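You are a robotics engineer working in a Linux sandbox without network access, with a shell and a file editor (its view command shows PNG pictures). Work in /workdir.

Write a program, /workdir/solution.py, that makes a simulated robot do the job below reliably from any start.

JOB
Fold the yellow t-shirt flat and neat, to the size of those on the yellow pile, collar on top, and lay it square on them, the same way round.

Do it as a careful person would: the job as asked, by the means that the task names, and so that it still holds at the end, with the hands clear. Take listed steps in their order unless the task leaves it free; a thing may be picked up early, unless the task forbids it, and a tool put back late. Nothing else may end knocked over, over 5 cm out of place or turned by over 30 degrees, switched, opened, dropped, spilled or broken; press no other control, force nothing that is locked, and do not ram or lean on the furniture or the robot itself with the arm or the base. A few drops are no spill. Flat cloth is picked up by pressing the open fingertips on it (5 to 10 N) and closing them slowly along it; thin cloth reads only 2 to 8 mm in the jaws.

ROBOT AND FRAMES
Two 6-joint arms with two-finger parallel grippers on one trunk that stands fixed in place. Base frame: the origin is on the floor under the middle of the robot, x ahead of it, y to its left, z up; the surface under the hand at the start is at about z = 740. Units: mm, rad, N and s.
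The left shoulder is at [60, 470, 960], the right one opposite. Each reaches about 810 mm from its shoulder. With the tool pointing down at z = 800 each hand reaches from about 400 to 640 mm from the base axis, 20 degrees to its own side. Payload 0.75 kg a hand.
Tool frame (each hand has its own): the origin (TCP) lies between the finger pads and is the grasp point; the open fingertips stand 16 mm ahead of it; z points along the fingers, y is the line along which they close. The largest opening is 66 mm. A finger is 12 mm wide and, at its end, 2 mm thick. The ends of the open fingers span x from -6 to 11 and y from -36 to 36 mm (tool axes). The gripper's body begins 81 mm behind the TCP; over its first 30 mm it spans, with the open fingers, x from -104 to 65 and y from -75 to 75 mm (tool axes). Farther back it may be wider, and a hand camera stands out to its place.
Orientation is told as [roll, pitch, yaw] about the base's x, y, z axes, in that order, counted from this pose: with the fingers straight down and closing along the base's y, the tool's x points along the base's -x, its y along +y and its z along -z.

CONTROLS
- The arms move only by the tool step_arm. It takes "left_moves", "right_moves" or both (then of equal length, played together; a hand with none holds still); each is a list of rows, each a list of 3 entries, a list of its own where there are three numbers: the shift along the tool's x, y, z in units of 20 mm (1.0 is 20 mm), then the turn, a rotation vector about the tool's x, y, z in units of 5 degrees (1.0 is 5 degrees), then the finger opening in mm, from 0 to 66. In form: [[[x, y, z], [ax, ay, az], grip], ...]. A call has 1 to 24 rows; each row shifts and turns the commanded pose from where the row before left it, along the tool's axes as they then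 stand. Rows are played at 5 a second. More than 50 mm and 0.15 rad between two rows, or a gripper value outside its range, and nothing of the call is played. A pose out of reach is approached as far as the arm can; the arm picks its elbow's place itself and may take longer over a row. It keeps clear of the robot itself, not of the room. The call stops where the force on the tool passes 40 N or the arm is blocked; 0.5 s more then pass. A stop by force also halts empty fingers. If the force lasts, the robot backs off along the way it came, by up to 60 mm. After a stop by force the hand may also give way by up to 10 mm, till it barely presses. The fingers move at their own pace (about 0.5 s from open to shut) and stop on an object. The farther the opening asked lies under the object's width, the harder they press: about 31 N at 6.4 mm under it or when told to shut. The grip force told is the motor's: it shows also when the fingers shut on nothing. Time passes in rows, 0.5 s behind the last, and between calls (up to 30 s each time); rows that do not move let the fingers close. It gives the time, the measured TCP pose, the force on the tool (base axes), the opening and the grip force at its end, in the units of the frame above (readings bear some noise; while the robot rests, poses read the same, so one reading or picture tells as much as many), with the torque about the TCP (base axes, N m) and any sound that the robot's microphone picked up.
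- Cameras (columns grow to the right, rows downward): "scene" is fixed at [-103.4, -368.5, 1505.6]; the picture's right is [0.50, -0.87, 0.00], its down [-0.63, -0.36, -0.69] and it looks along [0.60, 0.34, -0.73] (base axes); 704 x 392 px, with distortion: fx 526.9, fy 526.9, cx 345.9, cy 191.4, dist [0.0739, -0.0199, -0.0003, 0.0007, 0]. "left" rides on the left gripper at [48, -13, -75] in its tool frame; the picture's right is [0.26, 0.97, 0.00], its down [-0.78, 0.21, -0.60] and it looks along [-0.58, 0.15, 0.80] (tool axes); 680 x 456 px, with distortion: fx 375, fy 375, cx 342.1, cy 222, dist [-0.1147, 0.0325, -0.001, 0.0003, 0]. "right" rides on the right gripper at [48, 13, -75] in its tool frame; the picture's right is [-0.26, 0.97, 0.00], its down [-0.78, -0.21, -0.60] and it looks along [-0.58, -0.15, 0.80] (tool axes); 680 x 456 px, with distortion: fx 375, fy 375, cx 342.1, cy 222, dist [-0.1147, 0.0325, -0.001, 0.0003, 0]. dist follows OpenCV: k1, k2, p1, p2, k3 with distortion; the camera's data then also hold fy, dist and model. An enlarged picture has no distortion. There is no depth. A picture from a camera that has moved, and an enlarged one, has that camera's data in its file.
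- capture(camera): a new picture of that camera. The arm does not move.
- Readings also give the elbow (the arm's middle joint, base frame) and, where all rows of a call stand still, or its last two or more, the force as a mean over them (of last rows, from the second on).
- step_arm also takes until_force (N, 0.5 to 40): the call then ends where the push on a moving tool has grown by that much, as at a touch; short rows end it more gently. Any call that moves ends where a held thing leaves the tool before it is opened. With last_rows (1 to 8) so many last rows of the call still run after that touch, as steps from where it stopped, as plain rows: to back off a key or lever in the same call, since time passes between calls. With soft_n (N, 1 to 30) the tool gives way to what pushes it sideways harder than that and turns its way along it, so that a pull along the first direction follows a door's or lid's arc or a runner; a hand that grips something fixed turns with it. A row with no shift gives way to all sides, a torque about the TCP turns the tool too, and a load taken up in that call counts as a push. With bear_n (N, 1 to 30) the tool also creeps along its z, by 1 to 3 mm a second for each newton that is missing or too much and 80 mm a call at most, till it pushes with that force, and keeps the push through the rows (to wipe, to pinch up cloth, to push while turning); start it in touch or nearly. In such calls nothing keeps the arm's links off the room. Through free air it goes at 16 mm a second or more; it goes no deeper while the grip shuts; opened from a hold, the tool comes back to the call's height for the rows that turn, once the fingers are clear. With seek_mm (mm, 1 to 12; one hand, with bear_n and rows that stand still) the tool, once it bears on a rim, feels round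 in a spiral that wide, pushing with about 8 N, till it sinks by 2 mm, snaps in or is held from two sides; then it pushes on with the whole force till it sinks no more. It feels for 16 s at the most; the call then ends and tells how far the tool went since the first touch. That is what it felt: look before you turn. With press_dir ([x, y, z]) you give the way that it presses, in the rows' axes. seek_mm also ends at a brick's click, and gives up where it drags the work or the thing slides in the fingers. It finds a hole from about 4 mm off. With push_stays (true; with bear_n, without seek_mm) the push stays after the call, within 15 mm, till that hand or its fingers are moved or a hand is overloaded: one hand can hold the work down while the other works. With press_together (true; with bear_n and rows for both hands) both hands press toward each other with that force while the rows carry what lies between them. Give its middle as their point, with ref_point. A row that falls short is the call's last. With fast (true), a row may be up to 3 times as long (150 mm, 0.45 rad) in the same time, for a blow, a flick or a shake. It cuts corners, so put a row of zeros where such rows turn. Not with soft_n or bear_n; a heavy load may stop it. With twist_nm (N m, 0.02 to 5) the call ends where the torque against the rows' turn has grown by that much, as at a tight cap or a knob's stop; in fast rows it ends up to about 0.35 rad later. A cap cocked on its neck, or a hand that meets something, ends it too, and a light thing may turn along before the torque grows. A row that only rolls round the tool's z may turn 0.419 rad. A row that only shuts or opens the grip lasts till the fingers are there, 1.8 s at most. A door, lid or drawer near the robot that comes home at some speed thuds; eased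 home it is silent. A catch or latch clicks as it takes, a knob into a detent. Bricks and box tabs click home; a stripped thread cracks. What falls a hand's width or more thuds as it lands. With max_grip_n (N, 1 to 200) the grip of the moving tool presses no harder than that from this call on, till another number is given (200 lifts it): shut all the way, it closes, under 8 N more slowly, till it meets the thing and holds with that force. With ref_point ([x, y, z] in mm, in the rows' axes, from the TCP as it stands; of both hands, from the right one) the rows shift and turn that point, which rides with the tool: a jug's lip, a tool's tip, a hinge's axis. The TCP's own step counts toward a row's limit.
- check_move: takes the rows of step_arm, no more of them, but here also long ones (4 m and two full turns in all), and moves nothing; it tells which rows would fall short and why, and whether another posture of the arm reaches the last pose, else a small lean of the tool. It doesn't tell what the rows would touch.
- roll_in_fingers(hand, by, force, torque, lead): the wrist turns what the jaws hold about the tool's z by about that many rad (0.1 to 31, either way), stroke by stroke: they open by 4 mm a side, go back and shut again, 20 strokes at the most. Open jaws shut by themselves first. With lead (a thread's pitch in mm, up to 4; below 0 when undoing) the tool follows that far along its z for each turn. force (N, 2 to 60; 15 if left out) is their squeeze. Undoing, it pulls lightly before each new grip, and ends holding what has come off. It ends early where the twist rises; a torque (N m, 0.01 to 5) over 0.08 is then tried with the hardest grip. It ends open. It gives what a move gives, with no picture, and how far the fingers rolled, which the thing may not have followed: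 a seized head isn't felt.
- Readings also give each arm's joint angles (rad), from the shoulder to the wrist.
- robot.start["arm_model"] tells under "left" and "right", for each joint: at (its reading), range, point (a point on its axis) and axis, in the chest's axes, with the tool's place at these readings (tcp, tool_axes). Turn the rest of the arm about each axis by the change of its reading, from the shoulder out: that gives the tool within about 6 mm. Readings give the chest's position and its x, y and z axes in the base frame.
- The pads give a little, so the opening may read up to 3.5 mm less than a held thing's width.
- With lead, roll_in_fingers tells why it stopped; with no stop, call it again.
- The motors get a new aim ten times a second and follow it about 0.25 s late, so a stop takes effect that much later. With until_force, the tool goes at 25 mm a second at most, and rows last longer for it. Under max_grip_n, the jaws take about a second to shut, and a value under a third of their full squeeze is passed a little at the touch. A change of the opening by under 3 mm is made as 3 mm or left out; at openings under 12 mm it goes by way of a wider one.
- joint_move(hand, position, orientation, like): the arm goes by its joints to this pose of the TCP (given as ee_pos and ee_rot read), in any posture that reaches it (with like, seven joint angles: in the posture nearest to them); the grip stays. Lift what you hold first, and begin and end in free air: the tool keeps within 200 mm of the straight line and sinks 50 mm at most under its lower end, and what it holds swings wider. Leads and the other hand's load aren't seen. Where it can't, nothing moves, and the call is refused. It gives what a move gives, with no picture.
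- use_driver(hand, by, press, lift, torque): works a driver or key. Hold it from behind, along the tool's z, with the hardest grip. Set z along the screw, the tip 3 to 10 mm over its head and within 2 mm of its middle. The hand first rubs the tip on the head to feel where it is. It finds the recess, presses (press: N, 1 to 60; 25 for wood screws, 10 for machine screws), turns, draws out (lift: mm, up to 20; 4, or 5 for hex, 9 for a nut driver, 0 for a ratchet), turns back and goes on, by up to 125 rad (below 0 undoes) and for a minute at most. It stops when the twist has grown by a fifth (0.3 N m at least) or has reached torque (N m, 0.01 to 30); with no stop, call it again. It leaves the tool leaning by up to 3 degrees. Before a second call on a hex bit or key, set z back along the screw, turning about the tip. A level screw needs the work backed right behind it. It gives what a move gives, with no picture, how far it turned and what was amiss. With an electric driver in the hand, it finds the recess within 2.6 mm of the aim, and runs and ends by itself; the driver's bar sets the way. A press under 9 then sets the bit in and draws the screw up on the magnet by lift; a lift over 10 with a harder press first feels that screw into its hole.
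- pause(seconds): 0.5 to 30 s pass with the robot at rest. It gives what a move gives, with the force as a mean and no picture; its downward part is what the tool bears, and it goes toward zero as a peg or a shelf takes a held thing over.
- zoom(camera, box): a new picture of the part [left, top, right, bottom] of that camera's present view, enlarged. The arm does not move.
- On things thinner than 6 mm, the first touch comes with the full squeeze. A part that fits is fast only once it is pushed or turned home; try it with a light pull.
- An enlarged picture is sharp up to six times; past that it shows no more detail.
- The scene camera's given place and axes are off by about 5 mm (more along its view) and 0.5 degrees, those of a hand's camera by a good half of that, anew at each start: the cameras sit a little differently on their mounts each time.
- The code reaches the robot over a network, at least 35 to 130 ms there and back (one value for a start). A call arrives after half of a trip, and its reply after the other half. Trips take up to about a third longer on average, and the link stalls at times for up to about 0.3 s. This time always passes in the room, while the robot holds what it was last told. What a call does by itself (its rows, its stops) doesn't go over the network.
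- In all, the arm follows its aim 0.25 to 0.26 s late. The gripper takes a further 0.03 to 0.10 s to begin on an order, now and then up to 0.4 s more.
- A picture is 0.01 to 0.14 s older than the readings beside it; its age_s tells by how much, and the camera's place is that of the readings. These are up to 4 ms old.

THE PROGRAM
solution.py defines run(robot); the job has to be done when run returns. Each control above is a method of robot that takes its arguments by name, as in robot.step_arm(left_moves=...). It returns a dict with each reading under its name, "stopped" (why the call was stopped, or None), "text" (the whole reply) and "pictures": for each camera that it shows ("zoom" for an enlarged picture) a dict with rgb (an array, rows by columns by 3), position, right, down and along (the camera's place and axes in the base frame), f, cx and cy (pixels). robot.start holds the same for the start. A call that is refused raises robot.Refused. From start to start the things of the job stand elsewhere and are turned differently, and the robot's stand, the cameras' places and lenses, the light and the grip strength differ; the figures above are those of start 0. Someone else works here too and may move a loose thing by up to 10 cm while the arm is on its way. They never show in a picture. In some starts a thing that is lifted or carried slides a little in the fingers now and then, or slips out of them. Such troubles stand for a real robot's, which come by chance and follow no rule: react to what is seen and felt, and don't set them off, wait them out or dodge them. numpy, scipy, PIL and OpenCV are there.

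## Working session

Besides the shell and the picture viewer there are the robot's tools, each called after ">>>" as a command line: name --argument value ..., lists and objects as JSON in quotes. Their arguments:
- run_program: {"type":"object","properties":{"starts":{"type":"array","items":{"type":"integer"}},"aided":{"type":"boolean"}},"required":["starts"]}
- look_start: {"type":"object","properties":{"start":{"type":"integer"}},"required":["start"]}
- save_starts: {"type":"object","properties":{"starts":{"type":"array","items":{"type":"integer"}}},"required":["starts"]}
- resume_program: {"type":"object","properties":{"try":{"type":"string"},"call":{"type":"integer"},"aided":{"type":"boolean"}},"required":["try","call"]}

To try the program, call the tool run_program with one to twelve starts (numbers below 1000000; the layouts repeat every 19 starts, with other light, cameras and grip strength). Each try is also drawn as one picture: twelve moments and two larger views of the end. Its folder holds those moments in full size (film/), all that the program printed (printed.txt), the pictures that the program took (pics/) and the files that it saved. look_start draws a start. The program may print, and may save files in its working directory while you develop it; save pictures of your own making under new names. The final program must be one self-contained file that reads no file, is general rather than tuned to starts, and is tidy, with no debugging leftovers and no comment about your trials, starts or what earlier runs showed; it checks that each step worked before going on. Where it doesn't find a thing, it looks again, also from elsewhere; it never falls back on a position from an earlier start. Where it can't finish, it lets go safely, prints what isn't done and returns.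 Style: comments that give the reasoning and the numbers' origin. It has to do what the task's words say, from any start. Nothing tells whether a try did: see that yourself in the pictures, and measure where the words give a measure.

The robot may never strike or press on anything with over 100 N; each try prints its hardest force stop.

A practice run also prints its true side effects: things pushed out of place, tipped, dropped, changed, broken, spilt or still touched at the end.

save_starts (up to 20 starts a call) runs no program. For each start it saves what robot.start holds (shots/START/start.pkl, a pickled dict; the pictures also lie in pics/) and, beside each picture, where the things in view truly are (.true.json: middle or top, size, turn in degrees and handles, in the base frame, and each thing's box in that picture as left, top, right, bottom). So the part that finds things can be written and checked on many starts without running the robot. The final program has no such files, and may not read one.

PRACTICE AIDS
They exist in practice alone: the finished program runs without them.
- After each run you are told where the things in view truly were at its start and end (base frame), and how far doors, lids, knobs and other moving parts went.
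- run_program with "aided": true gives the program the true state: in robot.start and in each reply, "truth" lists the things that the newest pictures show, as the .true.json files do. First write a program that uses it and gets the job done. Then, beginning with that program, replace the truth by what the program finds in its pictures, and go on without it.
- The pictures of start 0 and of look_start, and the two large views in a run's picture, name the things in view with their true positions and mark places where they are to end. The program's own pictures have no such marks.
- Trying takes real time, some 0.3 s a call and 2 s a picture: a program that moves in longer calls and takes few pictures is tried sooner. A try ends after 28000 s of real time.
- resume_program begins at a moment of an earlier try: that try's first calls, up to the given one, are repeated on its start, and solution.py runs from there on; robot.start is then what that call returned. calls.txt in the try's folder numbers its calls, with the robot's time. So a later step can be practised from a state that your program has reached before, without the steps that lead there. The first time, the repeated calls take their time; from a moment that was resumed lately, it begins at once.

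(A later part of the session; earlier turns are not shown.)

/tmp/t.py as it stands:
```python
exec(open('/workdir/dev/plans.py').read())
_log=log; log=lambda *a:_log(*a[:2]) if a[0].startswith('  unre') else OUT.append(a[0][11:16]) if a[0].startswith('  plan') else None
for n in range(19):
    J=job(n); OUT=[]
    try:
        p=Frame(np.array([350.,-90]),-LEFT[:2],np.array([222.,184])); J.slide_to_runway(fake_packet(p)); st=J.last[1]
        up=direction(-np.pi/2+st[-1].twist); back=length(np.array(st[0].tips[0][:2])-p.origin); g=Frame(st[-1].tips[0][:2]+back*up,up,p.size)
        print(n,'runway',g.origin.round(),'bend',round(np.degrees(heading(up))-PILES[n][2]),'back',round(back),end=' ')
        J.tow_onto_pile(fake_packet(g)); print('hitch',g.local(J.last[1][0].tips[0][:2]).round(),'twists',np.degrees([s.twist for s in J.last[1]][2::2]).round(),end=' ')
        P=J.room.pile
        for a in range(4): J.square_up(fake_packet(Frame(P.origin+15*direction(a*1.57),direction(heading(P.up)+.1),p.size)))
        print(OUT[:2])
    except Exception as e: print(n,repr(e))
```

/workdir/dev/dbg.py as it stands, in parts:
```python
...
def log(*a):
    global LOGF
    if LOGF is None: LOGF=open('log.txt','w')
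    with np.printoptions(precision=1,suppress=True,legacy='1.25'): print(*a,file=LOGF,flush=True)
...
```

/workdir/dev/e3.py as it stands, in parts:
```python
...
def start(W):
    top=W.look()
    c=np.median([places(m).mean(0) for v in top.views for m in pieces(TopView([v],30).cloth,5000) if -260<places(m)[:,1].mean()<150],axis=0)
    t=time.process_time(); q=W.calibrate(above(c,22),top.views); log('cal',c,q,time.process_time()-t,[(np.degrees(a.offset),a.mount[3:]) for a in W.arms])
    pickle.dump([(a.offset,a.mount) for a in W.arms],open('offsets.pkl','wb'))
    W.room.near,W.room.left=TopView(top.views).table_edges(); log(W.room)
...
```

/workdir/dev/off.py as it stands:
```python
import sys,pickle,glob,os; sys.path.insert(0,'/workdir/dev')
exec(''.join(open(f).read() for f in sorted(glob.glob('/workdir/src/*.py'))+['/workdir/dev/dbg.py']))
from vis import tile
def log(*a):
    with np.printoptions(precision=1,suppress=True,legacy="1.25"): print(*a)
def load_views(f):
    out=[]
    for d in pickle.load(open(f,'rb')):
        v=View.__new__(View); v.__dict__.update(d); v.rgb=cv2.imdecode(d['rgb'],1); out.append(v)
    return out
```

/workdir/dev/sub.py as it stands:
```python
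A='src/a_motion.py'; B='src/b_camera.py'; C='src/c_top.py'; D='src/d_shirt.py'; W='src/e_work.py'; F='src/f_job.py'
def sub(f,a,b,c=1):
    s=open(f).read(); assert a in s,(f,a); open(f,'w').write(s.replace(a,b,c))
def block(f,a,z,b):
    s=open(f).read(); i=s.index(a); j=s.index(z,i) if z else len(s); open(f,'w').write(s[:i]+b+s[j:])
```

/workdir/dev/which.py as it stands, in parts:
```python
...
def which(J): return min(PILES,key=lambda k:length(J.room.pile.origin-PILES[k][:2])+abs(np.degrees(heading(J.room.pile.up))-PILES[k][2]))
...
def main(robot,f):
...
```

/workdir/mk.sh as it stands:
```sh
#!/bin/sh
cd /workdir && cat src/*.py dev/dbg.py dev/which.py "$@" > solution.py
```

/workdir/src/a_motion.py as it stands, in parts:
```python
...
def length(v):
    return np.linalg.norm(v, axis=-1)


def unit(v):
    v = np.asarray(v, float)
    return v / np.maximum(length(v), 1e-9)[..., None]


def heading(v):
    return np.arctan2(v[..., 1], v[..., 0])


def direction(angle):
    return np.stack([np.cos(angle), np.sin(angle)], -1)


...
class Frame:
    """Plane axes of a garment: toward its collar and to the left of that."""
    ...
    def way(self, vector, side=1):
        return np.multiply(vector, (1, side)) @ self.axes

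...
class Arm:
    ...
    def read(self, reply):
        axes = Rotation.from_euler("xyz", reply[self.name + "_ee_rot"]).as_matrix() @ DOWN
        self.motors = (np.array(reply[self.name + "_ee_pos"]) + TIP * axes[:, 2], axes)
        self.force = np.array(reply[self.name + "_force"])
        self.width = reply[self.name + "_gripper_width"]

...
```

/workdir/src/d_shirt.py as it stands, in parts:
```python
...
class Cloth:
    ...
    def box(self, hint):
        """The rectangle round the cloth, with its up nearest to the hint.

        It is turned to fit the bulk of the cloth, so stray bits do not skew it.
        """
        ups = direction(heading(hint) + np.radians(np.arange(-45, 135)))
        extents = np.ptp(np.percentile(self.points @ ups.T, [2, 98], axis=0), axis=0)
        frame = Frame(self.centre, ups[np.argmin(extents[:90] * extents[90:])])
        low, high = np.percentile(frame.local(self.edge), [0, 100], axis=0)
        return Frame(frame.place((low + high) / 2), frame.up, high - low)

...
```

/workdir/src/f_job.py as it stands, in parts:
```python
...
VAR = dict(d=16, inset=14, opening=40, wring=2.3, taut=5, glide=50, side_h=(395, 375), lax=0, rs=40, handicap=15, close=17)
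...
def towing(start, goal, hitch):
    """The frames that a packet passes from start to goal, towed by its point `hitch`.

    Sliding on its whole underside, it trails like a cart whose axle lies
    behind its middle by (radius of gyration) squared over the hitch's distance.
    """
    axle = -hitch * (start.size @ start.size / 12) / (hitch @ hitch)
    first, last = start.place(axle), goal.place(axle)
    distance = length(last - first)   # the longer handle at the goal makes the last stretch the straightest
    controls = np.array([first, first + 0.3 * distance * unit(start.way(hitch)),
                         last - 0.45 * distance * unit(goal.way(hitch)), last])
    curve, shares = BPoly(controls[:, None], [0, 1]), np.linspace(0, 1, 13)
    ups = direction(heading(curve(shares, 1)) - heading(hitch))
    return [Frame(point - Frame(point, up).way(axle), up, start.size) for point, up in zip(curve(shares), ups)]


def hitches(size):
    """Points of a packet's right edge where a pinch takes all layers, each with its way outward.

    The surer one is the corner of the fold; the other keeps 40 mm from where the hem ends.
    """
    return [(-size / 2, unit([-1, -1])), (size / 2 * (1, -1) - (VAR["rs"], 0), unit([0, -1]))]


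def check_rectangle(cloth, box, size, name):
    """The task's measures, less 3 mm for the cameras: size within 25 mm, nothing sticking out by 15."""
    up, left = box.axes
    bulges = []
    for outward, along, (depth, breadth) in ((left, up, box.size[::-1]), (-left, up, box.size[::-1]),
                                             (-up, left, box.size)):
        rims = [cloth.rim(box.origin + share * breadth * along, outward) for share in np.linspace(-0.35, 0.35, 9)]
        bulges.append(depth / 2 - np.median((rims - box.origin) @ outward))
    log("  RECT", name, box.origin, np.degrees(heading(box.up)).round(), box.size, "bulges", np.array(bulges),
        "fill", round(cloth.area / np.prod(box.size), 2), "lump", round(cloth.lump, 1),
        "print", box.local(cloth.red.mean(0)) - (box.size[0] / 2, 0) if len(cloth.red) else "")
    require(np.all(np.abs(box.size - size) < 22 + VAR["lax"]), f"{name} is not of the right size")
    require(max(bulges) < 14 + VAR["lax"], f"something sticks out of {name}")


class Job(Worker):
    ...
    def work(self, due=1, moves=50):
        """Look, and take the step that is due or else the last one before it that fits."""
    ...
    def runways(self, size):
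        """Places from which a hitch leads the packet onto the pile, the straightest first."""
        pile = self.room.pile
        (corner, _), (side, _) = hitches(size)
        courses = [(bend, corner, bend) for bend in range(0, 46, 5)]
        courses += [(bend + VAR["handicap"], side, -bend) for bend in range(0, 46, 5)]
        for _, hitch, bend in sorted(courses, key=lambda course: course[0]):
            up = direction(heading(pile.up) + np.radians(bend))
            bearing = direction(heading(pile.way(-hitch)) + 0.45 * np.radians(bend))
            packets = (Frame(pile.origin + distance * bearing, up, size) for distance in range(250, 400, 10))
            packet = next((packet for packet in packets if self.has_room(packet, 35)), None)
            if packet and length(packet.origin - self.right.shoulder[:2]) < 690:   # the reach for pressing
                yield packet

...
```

```bash
cd /workdir && python3 - <<'EOF'
exec(open('dev/sub.py').read())
block(D,'        It is turned to fit','        low, high','''        It is turned as most of the outline runs, so stray bits do not skew it.
        """
        angles = heading(hint) + np.radians(np.arange(-45, 45, 0.5))
        chords = heading(np.roll(self.edge, 25, axis=0) - self.edge)
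        votes = np.exp(4 * np.cos(4 * (chords[:, None] - angles))).sum(0)
        frame = Frame(self.centre, direction(angles[votes.argmax()]))
''')
block(F,'def hitches','def check_rectangle','''def hitches(size):
    """Points by a packet's right edge where a pinch takes all layers, each with its way outward.

    The surer one is in the corner of the fold; the other keeps 40 mm from where the hem ends.
    """
    rims = [(-size / 2, unit([-1, -1])), (size / 2 * (1, -1) - (VAR["rs"], 0), unit([0, -1]))]
    return [(rim - 17 * outward, outward) for rim, outward in rims]


''')
sub(F,'0.45 * np.radians(bend)','0.65 * np.radians(bend)')
sub(F,'''    distance = length(last - first)   # the longer handle at the goal makes the last stretch the straightest
    controls = np.array([first, first + 0.3 * distance * unit(start.way(hitch)),
                         last - 0.45 * distance * unit(goal.way(hitch)), last])
''','''    handle = unit(hitch) * length(last - first) / 3
    controls = np.array([first, first + start.way(handle), last - goal.way(handle), last])
''')
EOF
python3 /tmp/t.py; python3 /tmp/u.py
```

```text
0 runway [ 614. -235.] bend 0 back 0 hitch [-98. -79.] twists [-0. -0. -0. -0. -0. -0.] [' 0.49', ' 0.17']
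1 runway [421. -95.] bend 0 back 0 hitch [ 71. -74.] twists [ 0.  0.  0.  0.  0. -0.] [' 0.26', ' 0.07']
2 runway [ 623. -148.] bend 0 back 0 hitch [-98. -79.] twists [-0. -1. -1. -1. -1. -0.] [' 1.02', ' 0.18']
3 runway [ 401. -149.] bend 0 back 0 hitch [ 71. -75.] twists [0. 0. 0. 0. 0. 0.] [' 0.23', ' 0.09']
4 runway [ 515. -223.] bend 0 back 0 hitch [-98. -79.] twists [-0. -0. -1. -1. -0. -0.] [' 0.55', ' 0.20']
5 runway [ 363. -101.] bend 0 back 0 hitch [ 71. -75.] twists [0. 0. 0. 0. 0. 0.] [' 0.32', ' 0.08']
6 runway [ 403. -143.] bend 0 back 0 hitch [ 71. -75.] twists [ 0.  0.  0.  0.  0. -0.] [' 0.26', ' 0.08']
7 runway [ 332. -217.] bend 0 back 0 hitch [ 72. -75.] twists [ 0.  0.  0.  0.  0. -0.] [' 0.35', ' 0.11']
8 runway [ 665. -339.] bend 15 back 0 hitch [-98. -80.] twists [  1.   1.  -0.  -3.  -7. -12.] [' 0.48', ' 0.16']
9 runway [ 583. -136.] bend 0 back 0 hitch [-98. -79.] twists [-0. -0. -0. -0. -0. -0.] [' 0.63', ' 0.17']
10 runway [ 573. -262.] bend 0 back 0 hitch [-98. -79.] twists [-0. -0. -0. -0. -0.  0.] [' 0.40', ' 0.25']
11 runway [ 564. -293.] bend 0 back 0 hitch [-98. -79.] twists [-0. -1. -1. -1. -1. -0.] [' 0.41', ' 0.26']
12 runway [ 461. -132.] bend 0 back 0 hitch [-98. -79.] twists [-0. -0. -1. -1. -0. -0.] [' 0.47', ' 0.20']
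13 runway [ 361. -152.] bend 0 back 0 hitch [ 71. -75.] twists [0. 0. 0. 0. 0. 0.] [' 0.38', ' 0.09']
14 runway [ 648. -229.] bend 0 back 0 hitch [-98. -79.] twists [-0. -0. -0. -0. -0. -0.] [' 0.75', ' 0.16']
15 runway [ 687. -220.] bend 30 back 0 hitch [-97. -79.] twists [  2.   3.   1.  -4. -12. -23.] [' 1.70', ' 0.20']
16 runway [ 651. -261.] bend 0 back 0 hitch [-98. -80.] twists [-0. -1. -1. -1. -1. -0.] [' 0.71', ' 0.16']
17 runway [ 318. -183.] bend 0 back 0 hitch [ 71. -75.] twists [0. 0. 0. 0. 0. 0.] [' 0.34', ' 0.11']
18 runway [609. -75.] bend 30 back 0 hitch [-98. -79.] twists [  2.   3.   1.  -4. -12. -23.] [' 1.64', ' 0.21']
034_start2/views02 47 68.0 [219.7 206.5] [65.6 61.6 59.6 59.6]
034_start2/views02 53 67.0 [218.4 202.9] [63.5 61.5 59.5 59.5]
034_start2/views02 57 66.0 [217.9 202.3] [63.3 60.3 59.3 60.3]
034_start2/views03 47 23.0 [222.2 195.3] [22. 24. 26. 28.]
034_start2/views03 53 22.0 [215.7 195.2] [22.4 23.4 25.4 26.4]
034_start2/views03 57 26.0 [209.1 185.8] [25.1 26.1 27.1 29.1]
034_start2/views04 47 23.0 [220.6 194.8] [21.8 22.8 25.8 24.8]
034_start2/views04 53 24.0 [214.4 194.9] [23.9 23.9 24.9 27.9]
034_start2/views04 57 25.0 [208.5 188.9] [24.8 24.8 25.8 26.8]
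032_start2/views03 47 6.0 [216.4 186.2] [6.3 7.3 5.3 3.3]
032_start2/views03 53 6.0 [216.4 186.2] [6.3 7.3 5.3 3.3]
032_start2/views03 57 6.0 [215.4 186.3] [5.7 6.7 5.7 2.7]
```

```bash
cd /workdir && cat > dev/h1.py <<'EOF'
ORDER=[0,1,3,4,5,6,7,12,13,15,17,18,2,8,9,10,11,14,16]
def go(J):
    n=which(J); k=ORDER.index(n)
    VAR.update(lax=12,close=12); log('VAR',n,VAR)
    J.work(moves=15)
def run(robot): main(robot,go)
EOF
./mk.sh dev/h1.py
```

```text
(no output)
```

>>> run_program --starts '[0,1,3,4,5,6,7,12,13,15,17,18]' --aided true

```text
start 0: the program ran to its end; ended at 322 s after 242 calls; force stops 0; side effects: none; picture: runs/036_start0/film.png
truly, at the start (base frame, mm): yellow t-shirt middle [341.0, -113.0, 762.0], its own corners (two of the hem, then the upper outer ends) [[285.0, -116.0, 743.0], [347.0, -109.0, 742.0], [348.0, -183.0, 741.0], [342.0, 10.0, 742.0]], the middle of its top edge [396.0, -97.0, 742.0], 22% lying open; folded yellow t-shirt middle [367.0, -454.0, 771.0], turned -87.0 degrees
truly, at the end (base frame, mm): yellow t-shirt middle [350.0, -454.0, 794.0], its own corners (two of the hem, then the upper outer ends) [[437.0, -406.0, 791.0], [437.0, -459.0, 797.0], [396.0, -429.0, 790.0], [332.0, -454.0, 786.0]], the middle of its top edge [456.0, -447.0, 783.0], 28% lying open; folded yellow t-shirt middle [367.0, -454.0, 771.0], turned -87.0 degrees; folded yellow t-shirt middle [368.0, -461.0, 750.0], turned -90.0 degrees; carton leaflet middle [689.0, 550.0, 1001.0], turned -90.0 degrees
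truly, parts that move: fourth bench drawer slides from 0 (shut) to 360 (open) mm: 0 at the start, 0 to 0 on the way, 0 at the end

start 1: the program ran to its end; ended at 473 s after 335 calls; force stops 0; side effects: none; picture: runs/036_start1/film.png
truly, at the start (base frame, mm): yellow t-shirt middle [435.0, -70.0, 762.0], its own corners (two of the hem, then the upper outer ends) [[385.0, -95.0, 743.0], [439.0, -64.0, 742.0], [469.0, -131.0, 741.0], [389.0, 44.0, 741.0]], the middle of its top edge [480.0, -34.0, 742.0], 22% lying open; folded yellow t-shirt middle [511.0, -392.0, 771.0], turned -117.0 degrees; folded yellow t-shirt middle [504.0, -394.0, 750.0], turned -120.0 degrees
truly, at the end (base frame, mm): yellow t-shirt middle [422.0, -36.0, 755.0], its own corners (two of the hem, then the upper outer ends) [[550.0, -40.0, 742.0], [513.0, -239.0, 742.0], [497.0, -152.0, 741.0], [371.0, 110.0, 744.0]], the middle of its top edge [406.0, 14.0, 756.0], 32% lying open
truly, parts that move: fourth bench drawer slides from 0 (shut) to 360 (open) mm: 0 at the start, 0 to 0 on the way, 0 at the end
Going back: the packet is not smooth.
GiveUp('the shirt does not lie neatly folded on the pile')

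start 3: the program ran to its end; ended at 479 s after 294 calls; force stops 0; side effects: none; picture: runs/036_start3/film.png
truly, at the start (base frame, mm): yellow t-shirt middle [363.0, -165.0, 762.0], its own corners (two of the hem, then the upper outer ends) [[325.0, -205.0, 743.0], [365.0, -158.0, 742.0], [417.0, -210.0, 741.0], [280.0, -75.0, 742.0]], the middle of its top edge [393.0, -115.0, 742.0], 22% lying open; folded yellow t-shirt middle [459.0, -454.0, 771.0], turned -123.0 degrees; folded yellow t-shirt middle [452.0, -456.0, 750.0], turned -126.0 degrees
truly, at the end (base frame, mm): yellow t-shirt middle [466.0, -49.0, 756.0], its own corners (two of the hem, then the upper outer ends) [[539.0, -231.0, 742.0], [621.0, -136.0, 747.0], [423.0, 10.0, 741.0], [442.0, -108.0, 746.0]], the middle of its top edge [320.0, 60.0, 742.0], 35% lying open
truly, parts that move: fourth bench drawer slides from 0 (shut) to 360 (open) mm: 0 at the start, 0 to 0 on the way, 0 at the end
Going back: the first side's fold is not straight and flat.
GiveUp('the shirt does not lie neatly folded on the pile')

start 4: the program ran to its end; ended at 453 s after 312 calls; force stops 0; side effects: none; picture: runs/036_start4/film.png
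truly, at the start (base frame, mm): yellow t-shirt middle [336.0, -91.0, 762.0], its own corners (two of the hem, then the upper outer ends) [[282.0, -102.0, 743.0], [342.0, -87.0, 742.0], [353.0, -159.0, 741.0], [322.0, 31.0, 742.0]], the middle of its top edge [389.0, -69.0, 742.0], 22% lying open; folded yellow t-shirt middle [343.0, -504.0, 771.0], turned -70.0 degrees; folded yellow t-shirt middle [346.0, -510.0, 750.0], turned -72.0 degrees
truly, at the end (base frame, mm): yellow t-shirt middle [514.0, -110.0, 750.0], its own corners (two of the hem, then the upper outer ends) [[622.0, 142.0, 747.0], [363.0, 42.0, 745.0], [436.0, -314.0, 747.0], [426.0, -134.0, 741.0]], the middle of its top edge [615.0, -280.0, 750.0], 55% lying open; folded yellow t-shirt middle [343.0, -504.0, 771.0], turned -70.0 degrees; folded yellow t-shirt middle [346.0, -510.0, 750.0], turned -72.0 degrees; carton leaflet middle [739.0, 500.0, 1001.0], turned -90.0 degrees
truly, parts that move: fourth bench drawer slides from 0 (shut) to 360 (open) mm: 0 at the start, 0 to 0 on the way, 0 at the end
Looking again: the right hand missed the cloth.
Looking again: a pose was out of reach.
Going back: the packet does not lie face up.
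Looking again: a pose was out of reach.
Going back: the packet does not lie face up.
Looking again: a pose was out of reach.
Going back: the packet does not lie face up.
GiveUp('the shirt does not lie neatly folded on the pile')

start 5: the program ran to its end; ended at 461 s after 330 calls; force stops 0; side effects: none; picture: runs/036_start5/film.png
truly, at the start (base frame, mm): yellow t-shirt middle [458.0, -106.0, 762.0], its own corners (two of the hem, then the upper outer ends) [[420.0, -146.0, 743.0], [460.0, -99.0, 742.0], [512.0, -152.0, 741.0], [375.0, -15.0, 742.0]], the middle of its top edge [488.0, -57.0, 742.0], 22% lying open; folded yellow t-shirt middle [522.0, -367.0, 771.0], turned -103.0 degrees; folded yellow t-shirt middle [518.0, -378.0, 750.0], turned -106.0 degrees
truly, at the end (base frame, mm): yellow t-shirt middle [375.0, -6.0, 745.0], its own corners (two of the hem, then the upper outer ends) [[495.0, -237.0, 742.0], [309.0, -228.0, 747.0], [412.0, 108.0, 749.0], [581.0, 96.0, 741.0]], the middle of its top edge [339.0, 191.0, 742.0], 74% lying open; folded yellow t-shirt middle [522.0, -367.0, 771.0], turned -103.0 degrees; folded yellow t-shirt middle [518.0, -378.0, 750.0], turned -106.0 degrees
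truly, parts that move: fourth bench drawer slides from 0 (shut) to 360 (open) mm: 0 at the start, 0 to 0 on the way, 0 at the end
Looking again: the right hand missed the cloth.
Going back: the first side's fold is not straight and flat.
Looking again: the right hand missed the cloth.
Going back: the first side's fold is not straight and flat.
Looking again: the right hand missed the cloth.
Going back: the first side's fold is not straight and flat.
Looking again: the right hand missed the cloth.
Going back: the first side's fold is not straight and flat.
GiveUp('the shirt does not lie neatly folded on the pile')

start 6: the program ran to its end; ended at 481 s after 310 calls; force stops 0; side effects: none; picture: runs/036_start6/film.png
truly, at the start (base frame, mm): yellow t-shirt middle [345.0, -165.0, 762.0], its own corners (two of the hem, then the upper outer ends) [[308.0, -206.0, 743.0], [346.0, -158.0, 742.0], [400.0, -208.0, 741.0], [258.0, -77.0, 742.0]], the middle of its top edge [372.0, -114.0, 742.0], 22% lying open; folded yellow t-shirt middle [487.0, -441.0, 771.0], turned -118.0 degrees; folded yellow t-shirt middle [480.0, -443.0, 750.0], turned -120.0 degrees
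truly, at the end (base frame, mm): yellow t-shirt middle [441.0, -35.0, 756.0], its own corners (two of the hem, then the upper outer ends) [[602.0, -209.0, 752.0], [525.0, -113.0, 745.0], [397.0, 35.0, 744.0], [454.0, -95.0, 741.0]], the middle of its top edge [298.0, 73.0, 742.0], 34% lying open
truly, parts that move: fourth bench drawer slides from 0 (shut) to 360 (open) mm: 0 at the start, 0 to 0 on the way, 0 at the end
Going back: the cloth is out of reach.
GiveUp('the shirt does not lie neatly folded on the pile')

start 7: the program ran to its end; ended at 455 s after 303 calls; force stops 0; side effects: none; picture: runs/036_start7/film.png
truly, at the start (base frame, mm): yellow t-shirt middle [384.0, -96.0, 762.0], its own corners (two of the hem, then the upper outer ends) [[337.0, -125.0, 743.0], [387.0, -90.0, 742.0], [424.0, -154.0, 741.0], [327.0, 13.0, 742.0]], the middle of its top edge [425.0, -56.0, 742.0], 22% lying open; folded yellow t-shirt middle [462.0, -498.0, 771.0], turned -109.0 degrees; folded yellow t-shirt middle [457.0, -504.0, 750.0], turned -112.0 degrees
truly, at the end (base frame, mm): yellow t-shirt middle [445.0, -44.0, 756.0], its own corners (two of the hem, then the upper outer ends) [[508.0, -173.0, 742.0], [599.0, -235.0, 742.0], [419.0, 6.0, 778.0], [441.0, -2.0, 785.0]], the middle of its top edge [313.0, 83.0, 744.0], 35% lying open
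truly, parts that move: fourth bench drawer slides from 0 (shut) to 360 (open) mm: 0 at the start, 0 to 0 on the way, 0 at the end
Going back: the first side's fold is not straight and flat.
Going back: the cloth is out of reach.
GiveUp('the shirt does not lie neatly folded on the pile')

start 12: the program ran to its end; ended at 407 s after 322 calls; force stops 0; side effects: none; picture: runs/036_start12/film.png
truly, at the start (base frame, mm): yellow t-shirt middle [363.0, -113.0, 762.0], its own corners (two of the hem, then the upper outer ends) [[310.0, -129.0, 743.0], [368.0, -108.0, 742.0], [387.0, -179.0, 741.0], [336.0, 7.0, 742.0]], the middle of its top edge [414.0, -85.0, 742.0], 22% lying open; folded yellow t-shirt middle [346.0, -441.0, 771.0], turned -59.0 degrees; folded yellow t-shirt middle [348.0, -452.0, 750.0], turned -62.0 degrees
truly, at the end (base frame, mm): yellow t-shirt middle [331.0, -447.0, 794.0], its own corners (two of the hem, then the upper outer ends) [[376.0, -358.0, 789.0], [411.0, -417.0, 789.0], [363.0, -404.0, 790.0], [300.0, -444.0, 800.0]], the middle of its top edge [437.0, -395.0, 783.0], 31% lying open; folded yellow t-shirt middle [346.0, -441.0, 771.0], turned -59.0 degrees; folded yellow t-shirt middle [348.0, -452.0, 750.0], turned -62.0 degrees
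truly, parts that move: fourth bench drawer slides from 0 (shut) to 360 (open) mm: 0 at the start, 0 to 0 on the way, 0 at the end
Looking again: the right hand missed the cloth.
Going back: the packet does not point at the pile.

start 13: the program ran to its end; ended at 473 s after 302 calls; force stops 0; side effects: none; picture: runs/036_start13/film.png
truly, at the start (base frame, mm): yellow t-shirt middle [472.0, -122.0, 762.0], its own corners (two of the hem, then the upper outer ends) [[429.0, -156.0, 743.0], [475.0, -115.0, 742.0], [519.0, -174.0, 741.0], [402.0, -21.0, 742.0]], the middle of its top edge [508.0, -77.0, 742.0], 22% lying open; folded yellow t-shirt middle [529.0, -413.0, 771.0], turned -101.0 degrees; folded yellow t-shirt middle [526.0, -425.0, 750.0], turned -103.0 degrees
truly, at the end (base frame, mm): yellow t-shirt middle [360.0, -141.0, 754.0], its own corners (two of the hem, then the upper outer ends) [[450.0, -131.0, 750.0], [449.0, -166.0, 747.0], [407.0, -113.0, 752.0], [337.0, -78.0, 761.0]], the middle of its top edge [465.0, -179.0, 742.0], 27% lying open; folded yellow t-shirt middle [529.0, -413.0, 771.0], turned -101.0 degrees; folded yellow t-shirt middle [526.0, -425.0, 750.0], turned -103.0 degrees
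truly, parts that move: fourth bench drawer slides from 0 (shut) to 360 (open) mm: 0 at the start, 0 to 0 on the way, 0 at the end
GiveUp('the shirt does not lie neatly folded on the pile')

start 15: the program ran to its end; ended at 461 s after 292 calls; force stops 0; side effects: none; picture: runs/036_start15/film.png
truly, at the start (base frame, mm): yellow t-shirt middle [464.0, -120.0, 762.0], its own corners (two of the hem, then the upper outer ends) [[413.0, -142.0, 743.0], [469.0, -115.0, 742.0], [495.0, -183.0, 741.0], [425.0, -4.0, 742.0]], the middle of its top edge [511.0, -87.0, 742.0], 22% lying open; folded yellow t-shirt middle [484.0, -454.0, 771.0], turned -99.0 degrees; folded yellow t-shirt middle [481.0, -468.0, 750.0], turned -102.0 degrees
truly, at the end (base frame, mm): yellow t-shirt middle [433.0, -48.0, 746.0], its own corners (two of the hem, then the upper outer ends) [[246.0, -232.0, 741.0], [482.0, -273.0, 742.0], [589.0, 13.0, 741.0], [237.0, 115.0, 728.0]], the middle of its top edge [472.0, 130.0, 742.0], 87% lying open; folded yellow t-shirt middle [484.0, -454.0, 771.0], turned -99.0 degrees; folded yellow t-shirt middle [481.0, -468.0, 750.0], turned -102.0 degrees
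truly, parts that move: fourth bench drawer slides from 0 (shut) to 360 (open) mm: 0 at the start, 0 to 0 on the way, 0 at the end
Going back: the first side's fold is not straight and flat.
GiveUp('the shirt does not lie neatly folded on the pile')

start 17: the program ran to its end; ended at 468 s after 312 calls; force stops 0; side effects: none; picture: runs/036_start17/film.png
truly, at the start (base frame, mm): yellow t-shirt middle [407.0, -105.0, 762.0], its own corners (two of the hem, then the upper outer ends) [[354.0, -121.0, 743.0], [412.0, -100.0, 742.0], [430.0, -172.0, 741.0], [382.0, 15.0, 742.0]], the middle of its top edge [458.0, -78.0, 742.0], 22% lying open; folded yellow t-shirt middle [495.0, -438.0, 771.0], turned -99.0 degrees; folded yellow t-shirt middle [492.0, -451.0, 750.0], turned -102.0 degrees
truly, at the end (base frame, mm): yellow t-shirt middle [356.0, -10.0, 748.0], its own corners (two of the hem, then the upper outer ends) [[394.0, -224.0, 751.0], [303.0, -234.0, 751.0], [421.0, 92.0, 756.0], [353.0, 62.0, 758.0]], the middle of its top edge [346.0, 189.0, 742.0], 50% lying open; folded yellow t-shirt middle [495.0, -438.0, 771.0], turned -99.0 degrees; folded yellow t-shirt middle [492.0, -451.0, 750.0], turned -102.0 degrees
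truly, parts that move: fourth bench drawer slides from 0 (shut) to 360 (open) mm: 0 at the start, 0 to 0 on the way, 0 at the end
Going back: the packet has lost its shape.
GiveUp('the shirt does not lie neatly folded on the pile')

start 18: the program ran to its end; ended at 476 s after 321 calls; force stops 0; side effects: none; picture: runs/036_start18/film.png
truly, at the start (base frame, mm): yellow t-shirt middle [465.0, -30.0, 762.0], its own corners (two of the hem, then the upper outer ends) [[410.0, -31.0, 743.0], [472.0, -27.0, 742.0], [471.0, -100.0, 741.0], [472.0, 93.0, 742.0]], the middle of its top edge [522.0, -17.0, 742.0], 22% lying open; folded yellow t-shirt middle [503.0, -366.0, 771.0], turned -78.0 degrees; folded yellow t-shirt middle [505.0, -368.0, 750.0], turned -80.0 degrees
truly, at the end (base frame, mm): yellow t-shirt middle [371.0, -12.0, 745.0], its own corners (two of the hem, then the upper outer ends) [[476.0, -240.0, 746.0], [313.0, -233.0, 758.0], [410.0, 103.0, 754.0], [580.0, 87.0, 745.0]], the middle of its top edge [339.0, 184.0, 742.0], 71% lying open; folded yellow t-shirt middle [501.0, -365.0, 771.0], turned -76.0 degrees; folded yellow t-shirt middle [505.0, -368.0, 750.0], turned -80.0 degrees
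truly, parts that move: fourth bench drawer slides from 0 (shut) to 360 (open) mm: 0 at the start, 0 to 0 on the way, 0 at the end
GiveUp('the shirt does not lie neatly folded on the pile')
```

```bash
cd /workdir && cat > dev/seq.py <<'EOF'
import sys,glob,re
for r in sorted(glob.glob('/workdir/runs/%s*'%sys.argv[1]),key=lambda r:(len(r),r)):
    t=open(r+'/log.txt').read()
    print(r.split('start')[-1].rjust(3),' '.join(a+(b[1:] if a in('side','ends') else '') for a,b in re.findall(r'LOOK \d+ (\w+) area (\S+)',t)[1:]))
    for pat in sys.argv[2:]:
        for l in t.split('\n'):
            if re.search(pat,l): print('      ',re.sub(r' +',' ',l)[:170])
EOF
python3 dev/seq.py 036; cat dev/tops.py
```

```text
  0 drag ends.62 side.96 first strip half slid towed squared
  1 drag ends.57 ends.88 side.86 drag ends.74 side.97 first strip half drag drag ends.39 ends.75
  3 drag ends.62 side.98 first drag ends.65 drag ends.68 ends.65 drag ends.59 ends.73 drag ends.73
  4 drag endsX ends.52 drag ends.58 drag ends.55 ends.91 first strip halfX halfX halfX drag
  5 drag ends.60 side.96 side.99 firstX firstX firstX side.98 firstX side.62 drag ends.62 side.94 side.99
  6 drag ends.62 side.98 side.99 first strip drag ends.60 drag ends.54 ends.91 drag ends.39 ends.40
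  7 drag ends.59 ends.83 side.93 side.90 first drag ends.38 ends.65 drag ends.74 side.94 first strip
 12 drag endsX ends.60 side.93 side.04 first strip half slid slid towed squared
 13 drag ends.59 ends.91 side.88 drag ends.60 ends.76 drag ends.74 side.90 side.00 first strip half
 15 drag ends.62 side.99 first drag ends.40 ends.64 drag ends.72 side.80 side.86 drag ends.66 side.92
 17 drag ends.63 side.95 first strip half drag ends.43 ends.58 drag ends.52 ends.70 side.92 first
 18 drag ends.30 ends.62 drag ends.58 drag ends.56 ends.40 drag ends.36 ends.72 drag ends.48 ends.92
import sys,glob,os; sys.path.insert(0,'/workdir/dev')
from vis import *
# usage: tops.py RUN [pattern] [cols] [width] [crop]
runs=sorted(glob.glob('/workdir/runs/%s*'%sys.argv[1]) if '_' not in sys.argv[1] else sum([glob.glob('/workdir/runs/'+a) for a in sys.argv[1].split(',')],[]),key=lambda r:(r.split('_')[0],len(r),r))
pat=sys.argv[2] if len(sys.argv)>2 else 'top*.jpg'
n=int(sys.argv[3]) if len(sys.argv)>3 else 0
W=int(sys.argv[4]) if len(sys.argv)>4 else 1800
crop=sys.argv[5] if len(sys.argv)>5 else 'w'
rows=[[f for p in pat.split(',') for f in sorted(glob.glob(r+'/'+p))] for r in runs]
cols=n or max(map(len,rows)); ims=[]
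for r,fs in zip(runs,rows):
    for f in fs:
        m=cv2.imread(f)
        if m.shape[1]==1020: m={'w':m[20:680,40:700],'p':m[130:660,490:],'a':m}[crop]
        s=(W//cols)/m.shape[1]; m=cv2.resize(m,None,fx=s,fy=s,interpolation=cv2.INTER_AREA)
        ims.append(cv2.putText(m,r.split('start')[-1]+':'+os.path.basename(f)[:-4].replace('top',''),(4,14),0,0.5,(0,0,255),1))
    if not n and ims: ims+=[ims[0]*0]*(cols-len(fs))
cv2.imwrite('/workdir/pics/a.jpg',tile(ims,cols),[1,90]); print(len(ims))
```

```bash
cd /workdir && python3 dev/tops.py 036_start3,036_start18 'top*.jpg' 6 1920
```

```text
30
```

View /workdir/pics/a.jpg

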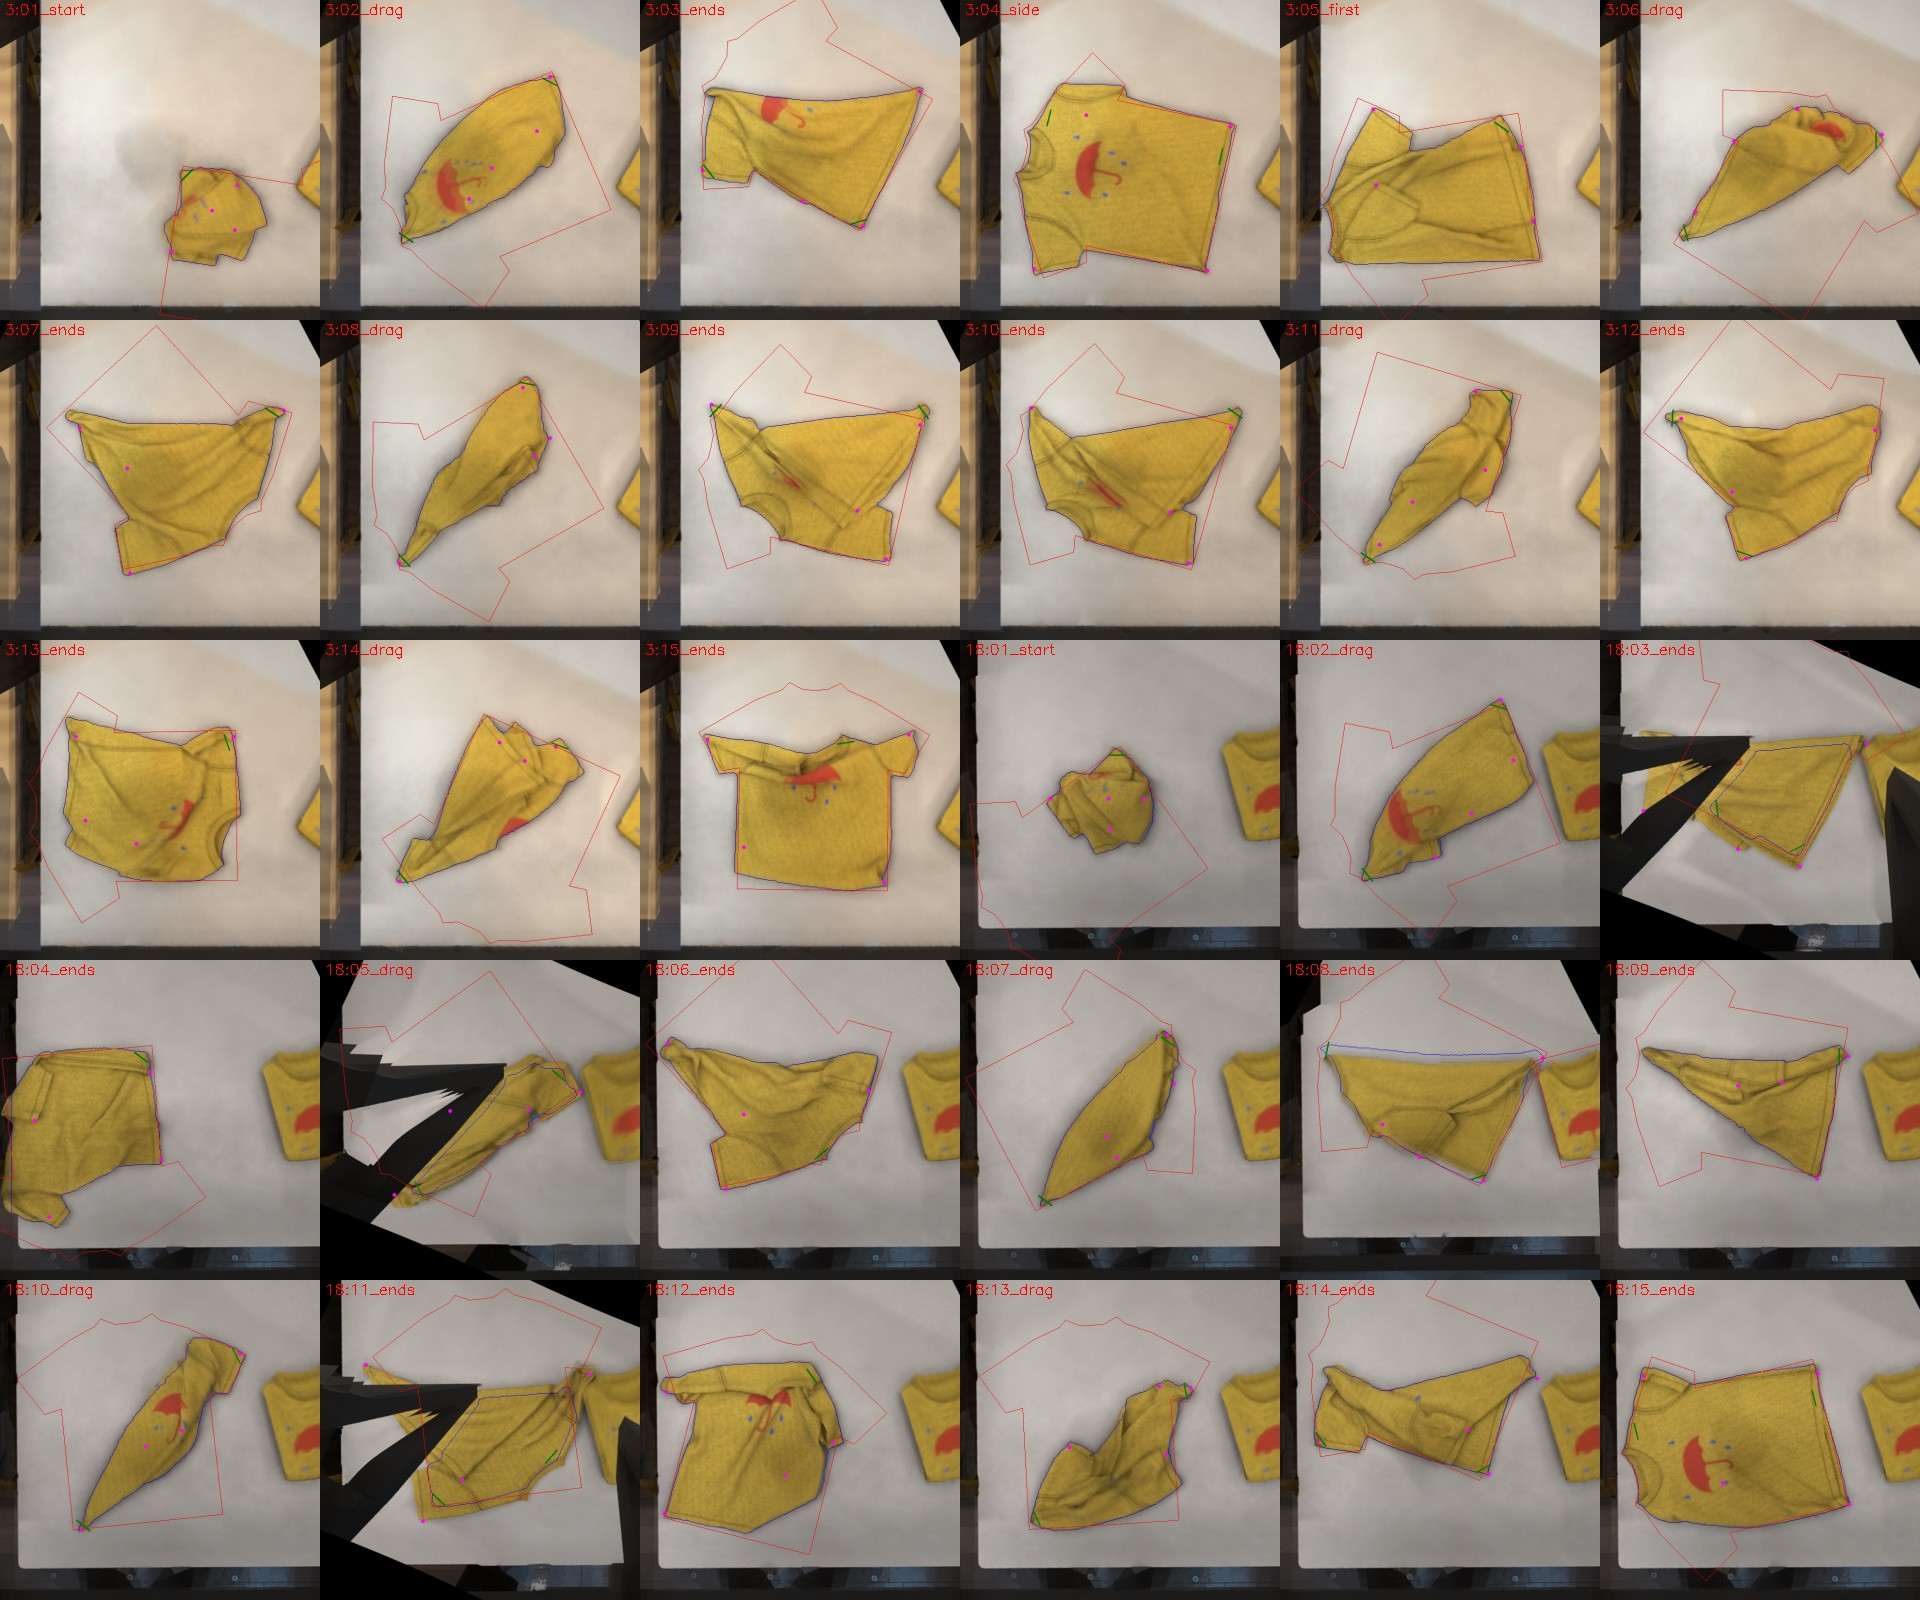

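```bash
cd /workdir && python3 dev/tops.py 036_start1,036_start7,036_start13 'top*.jpg' 8 2000
```

```text
45
```

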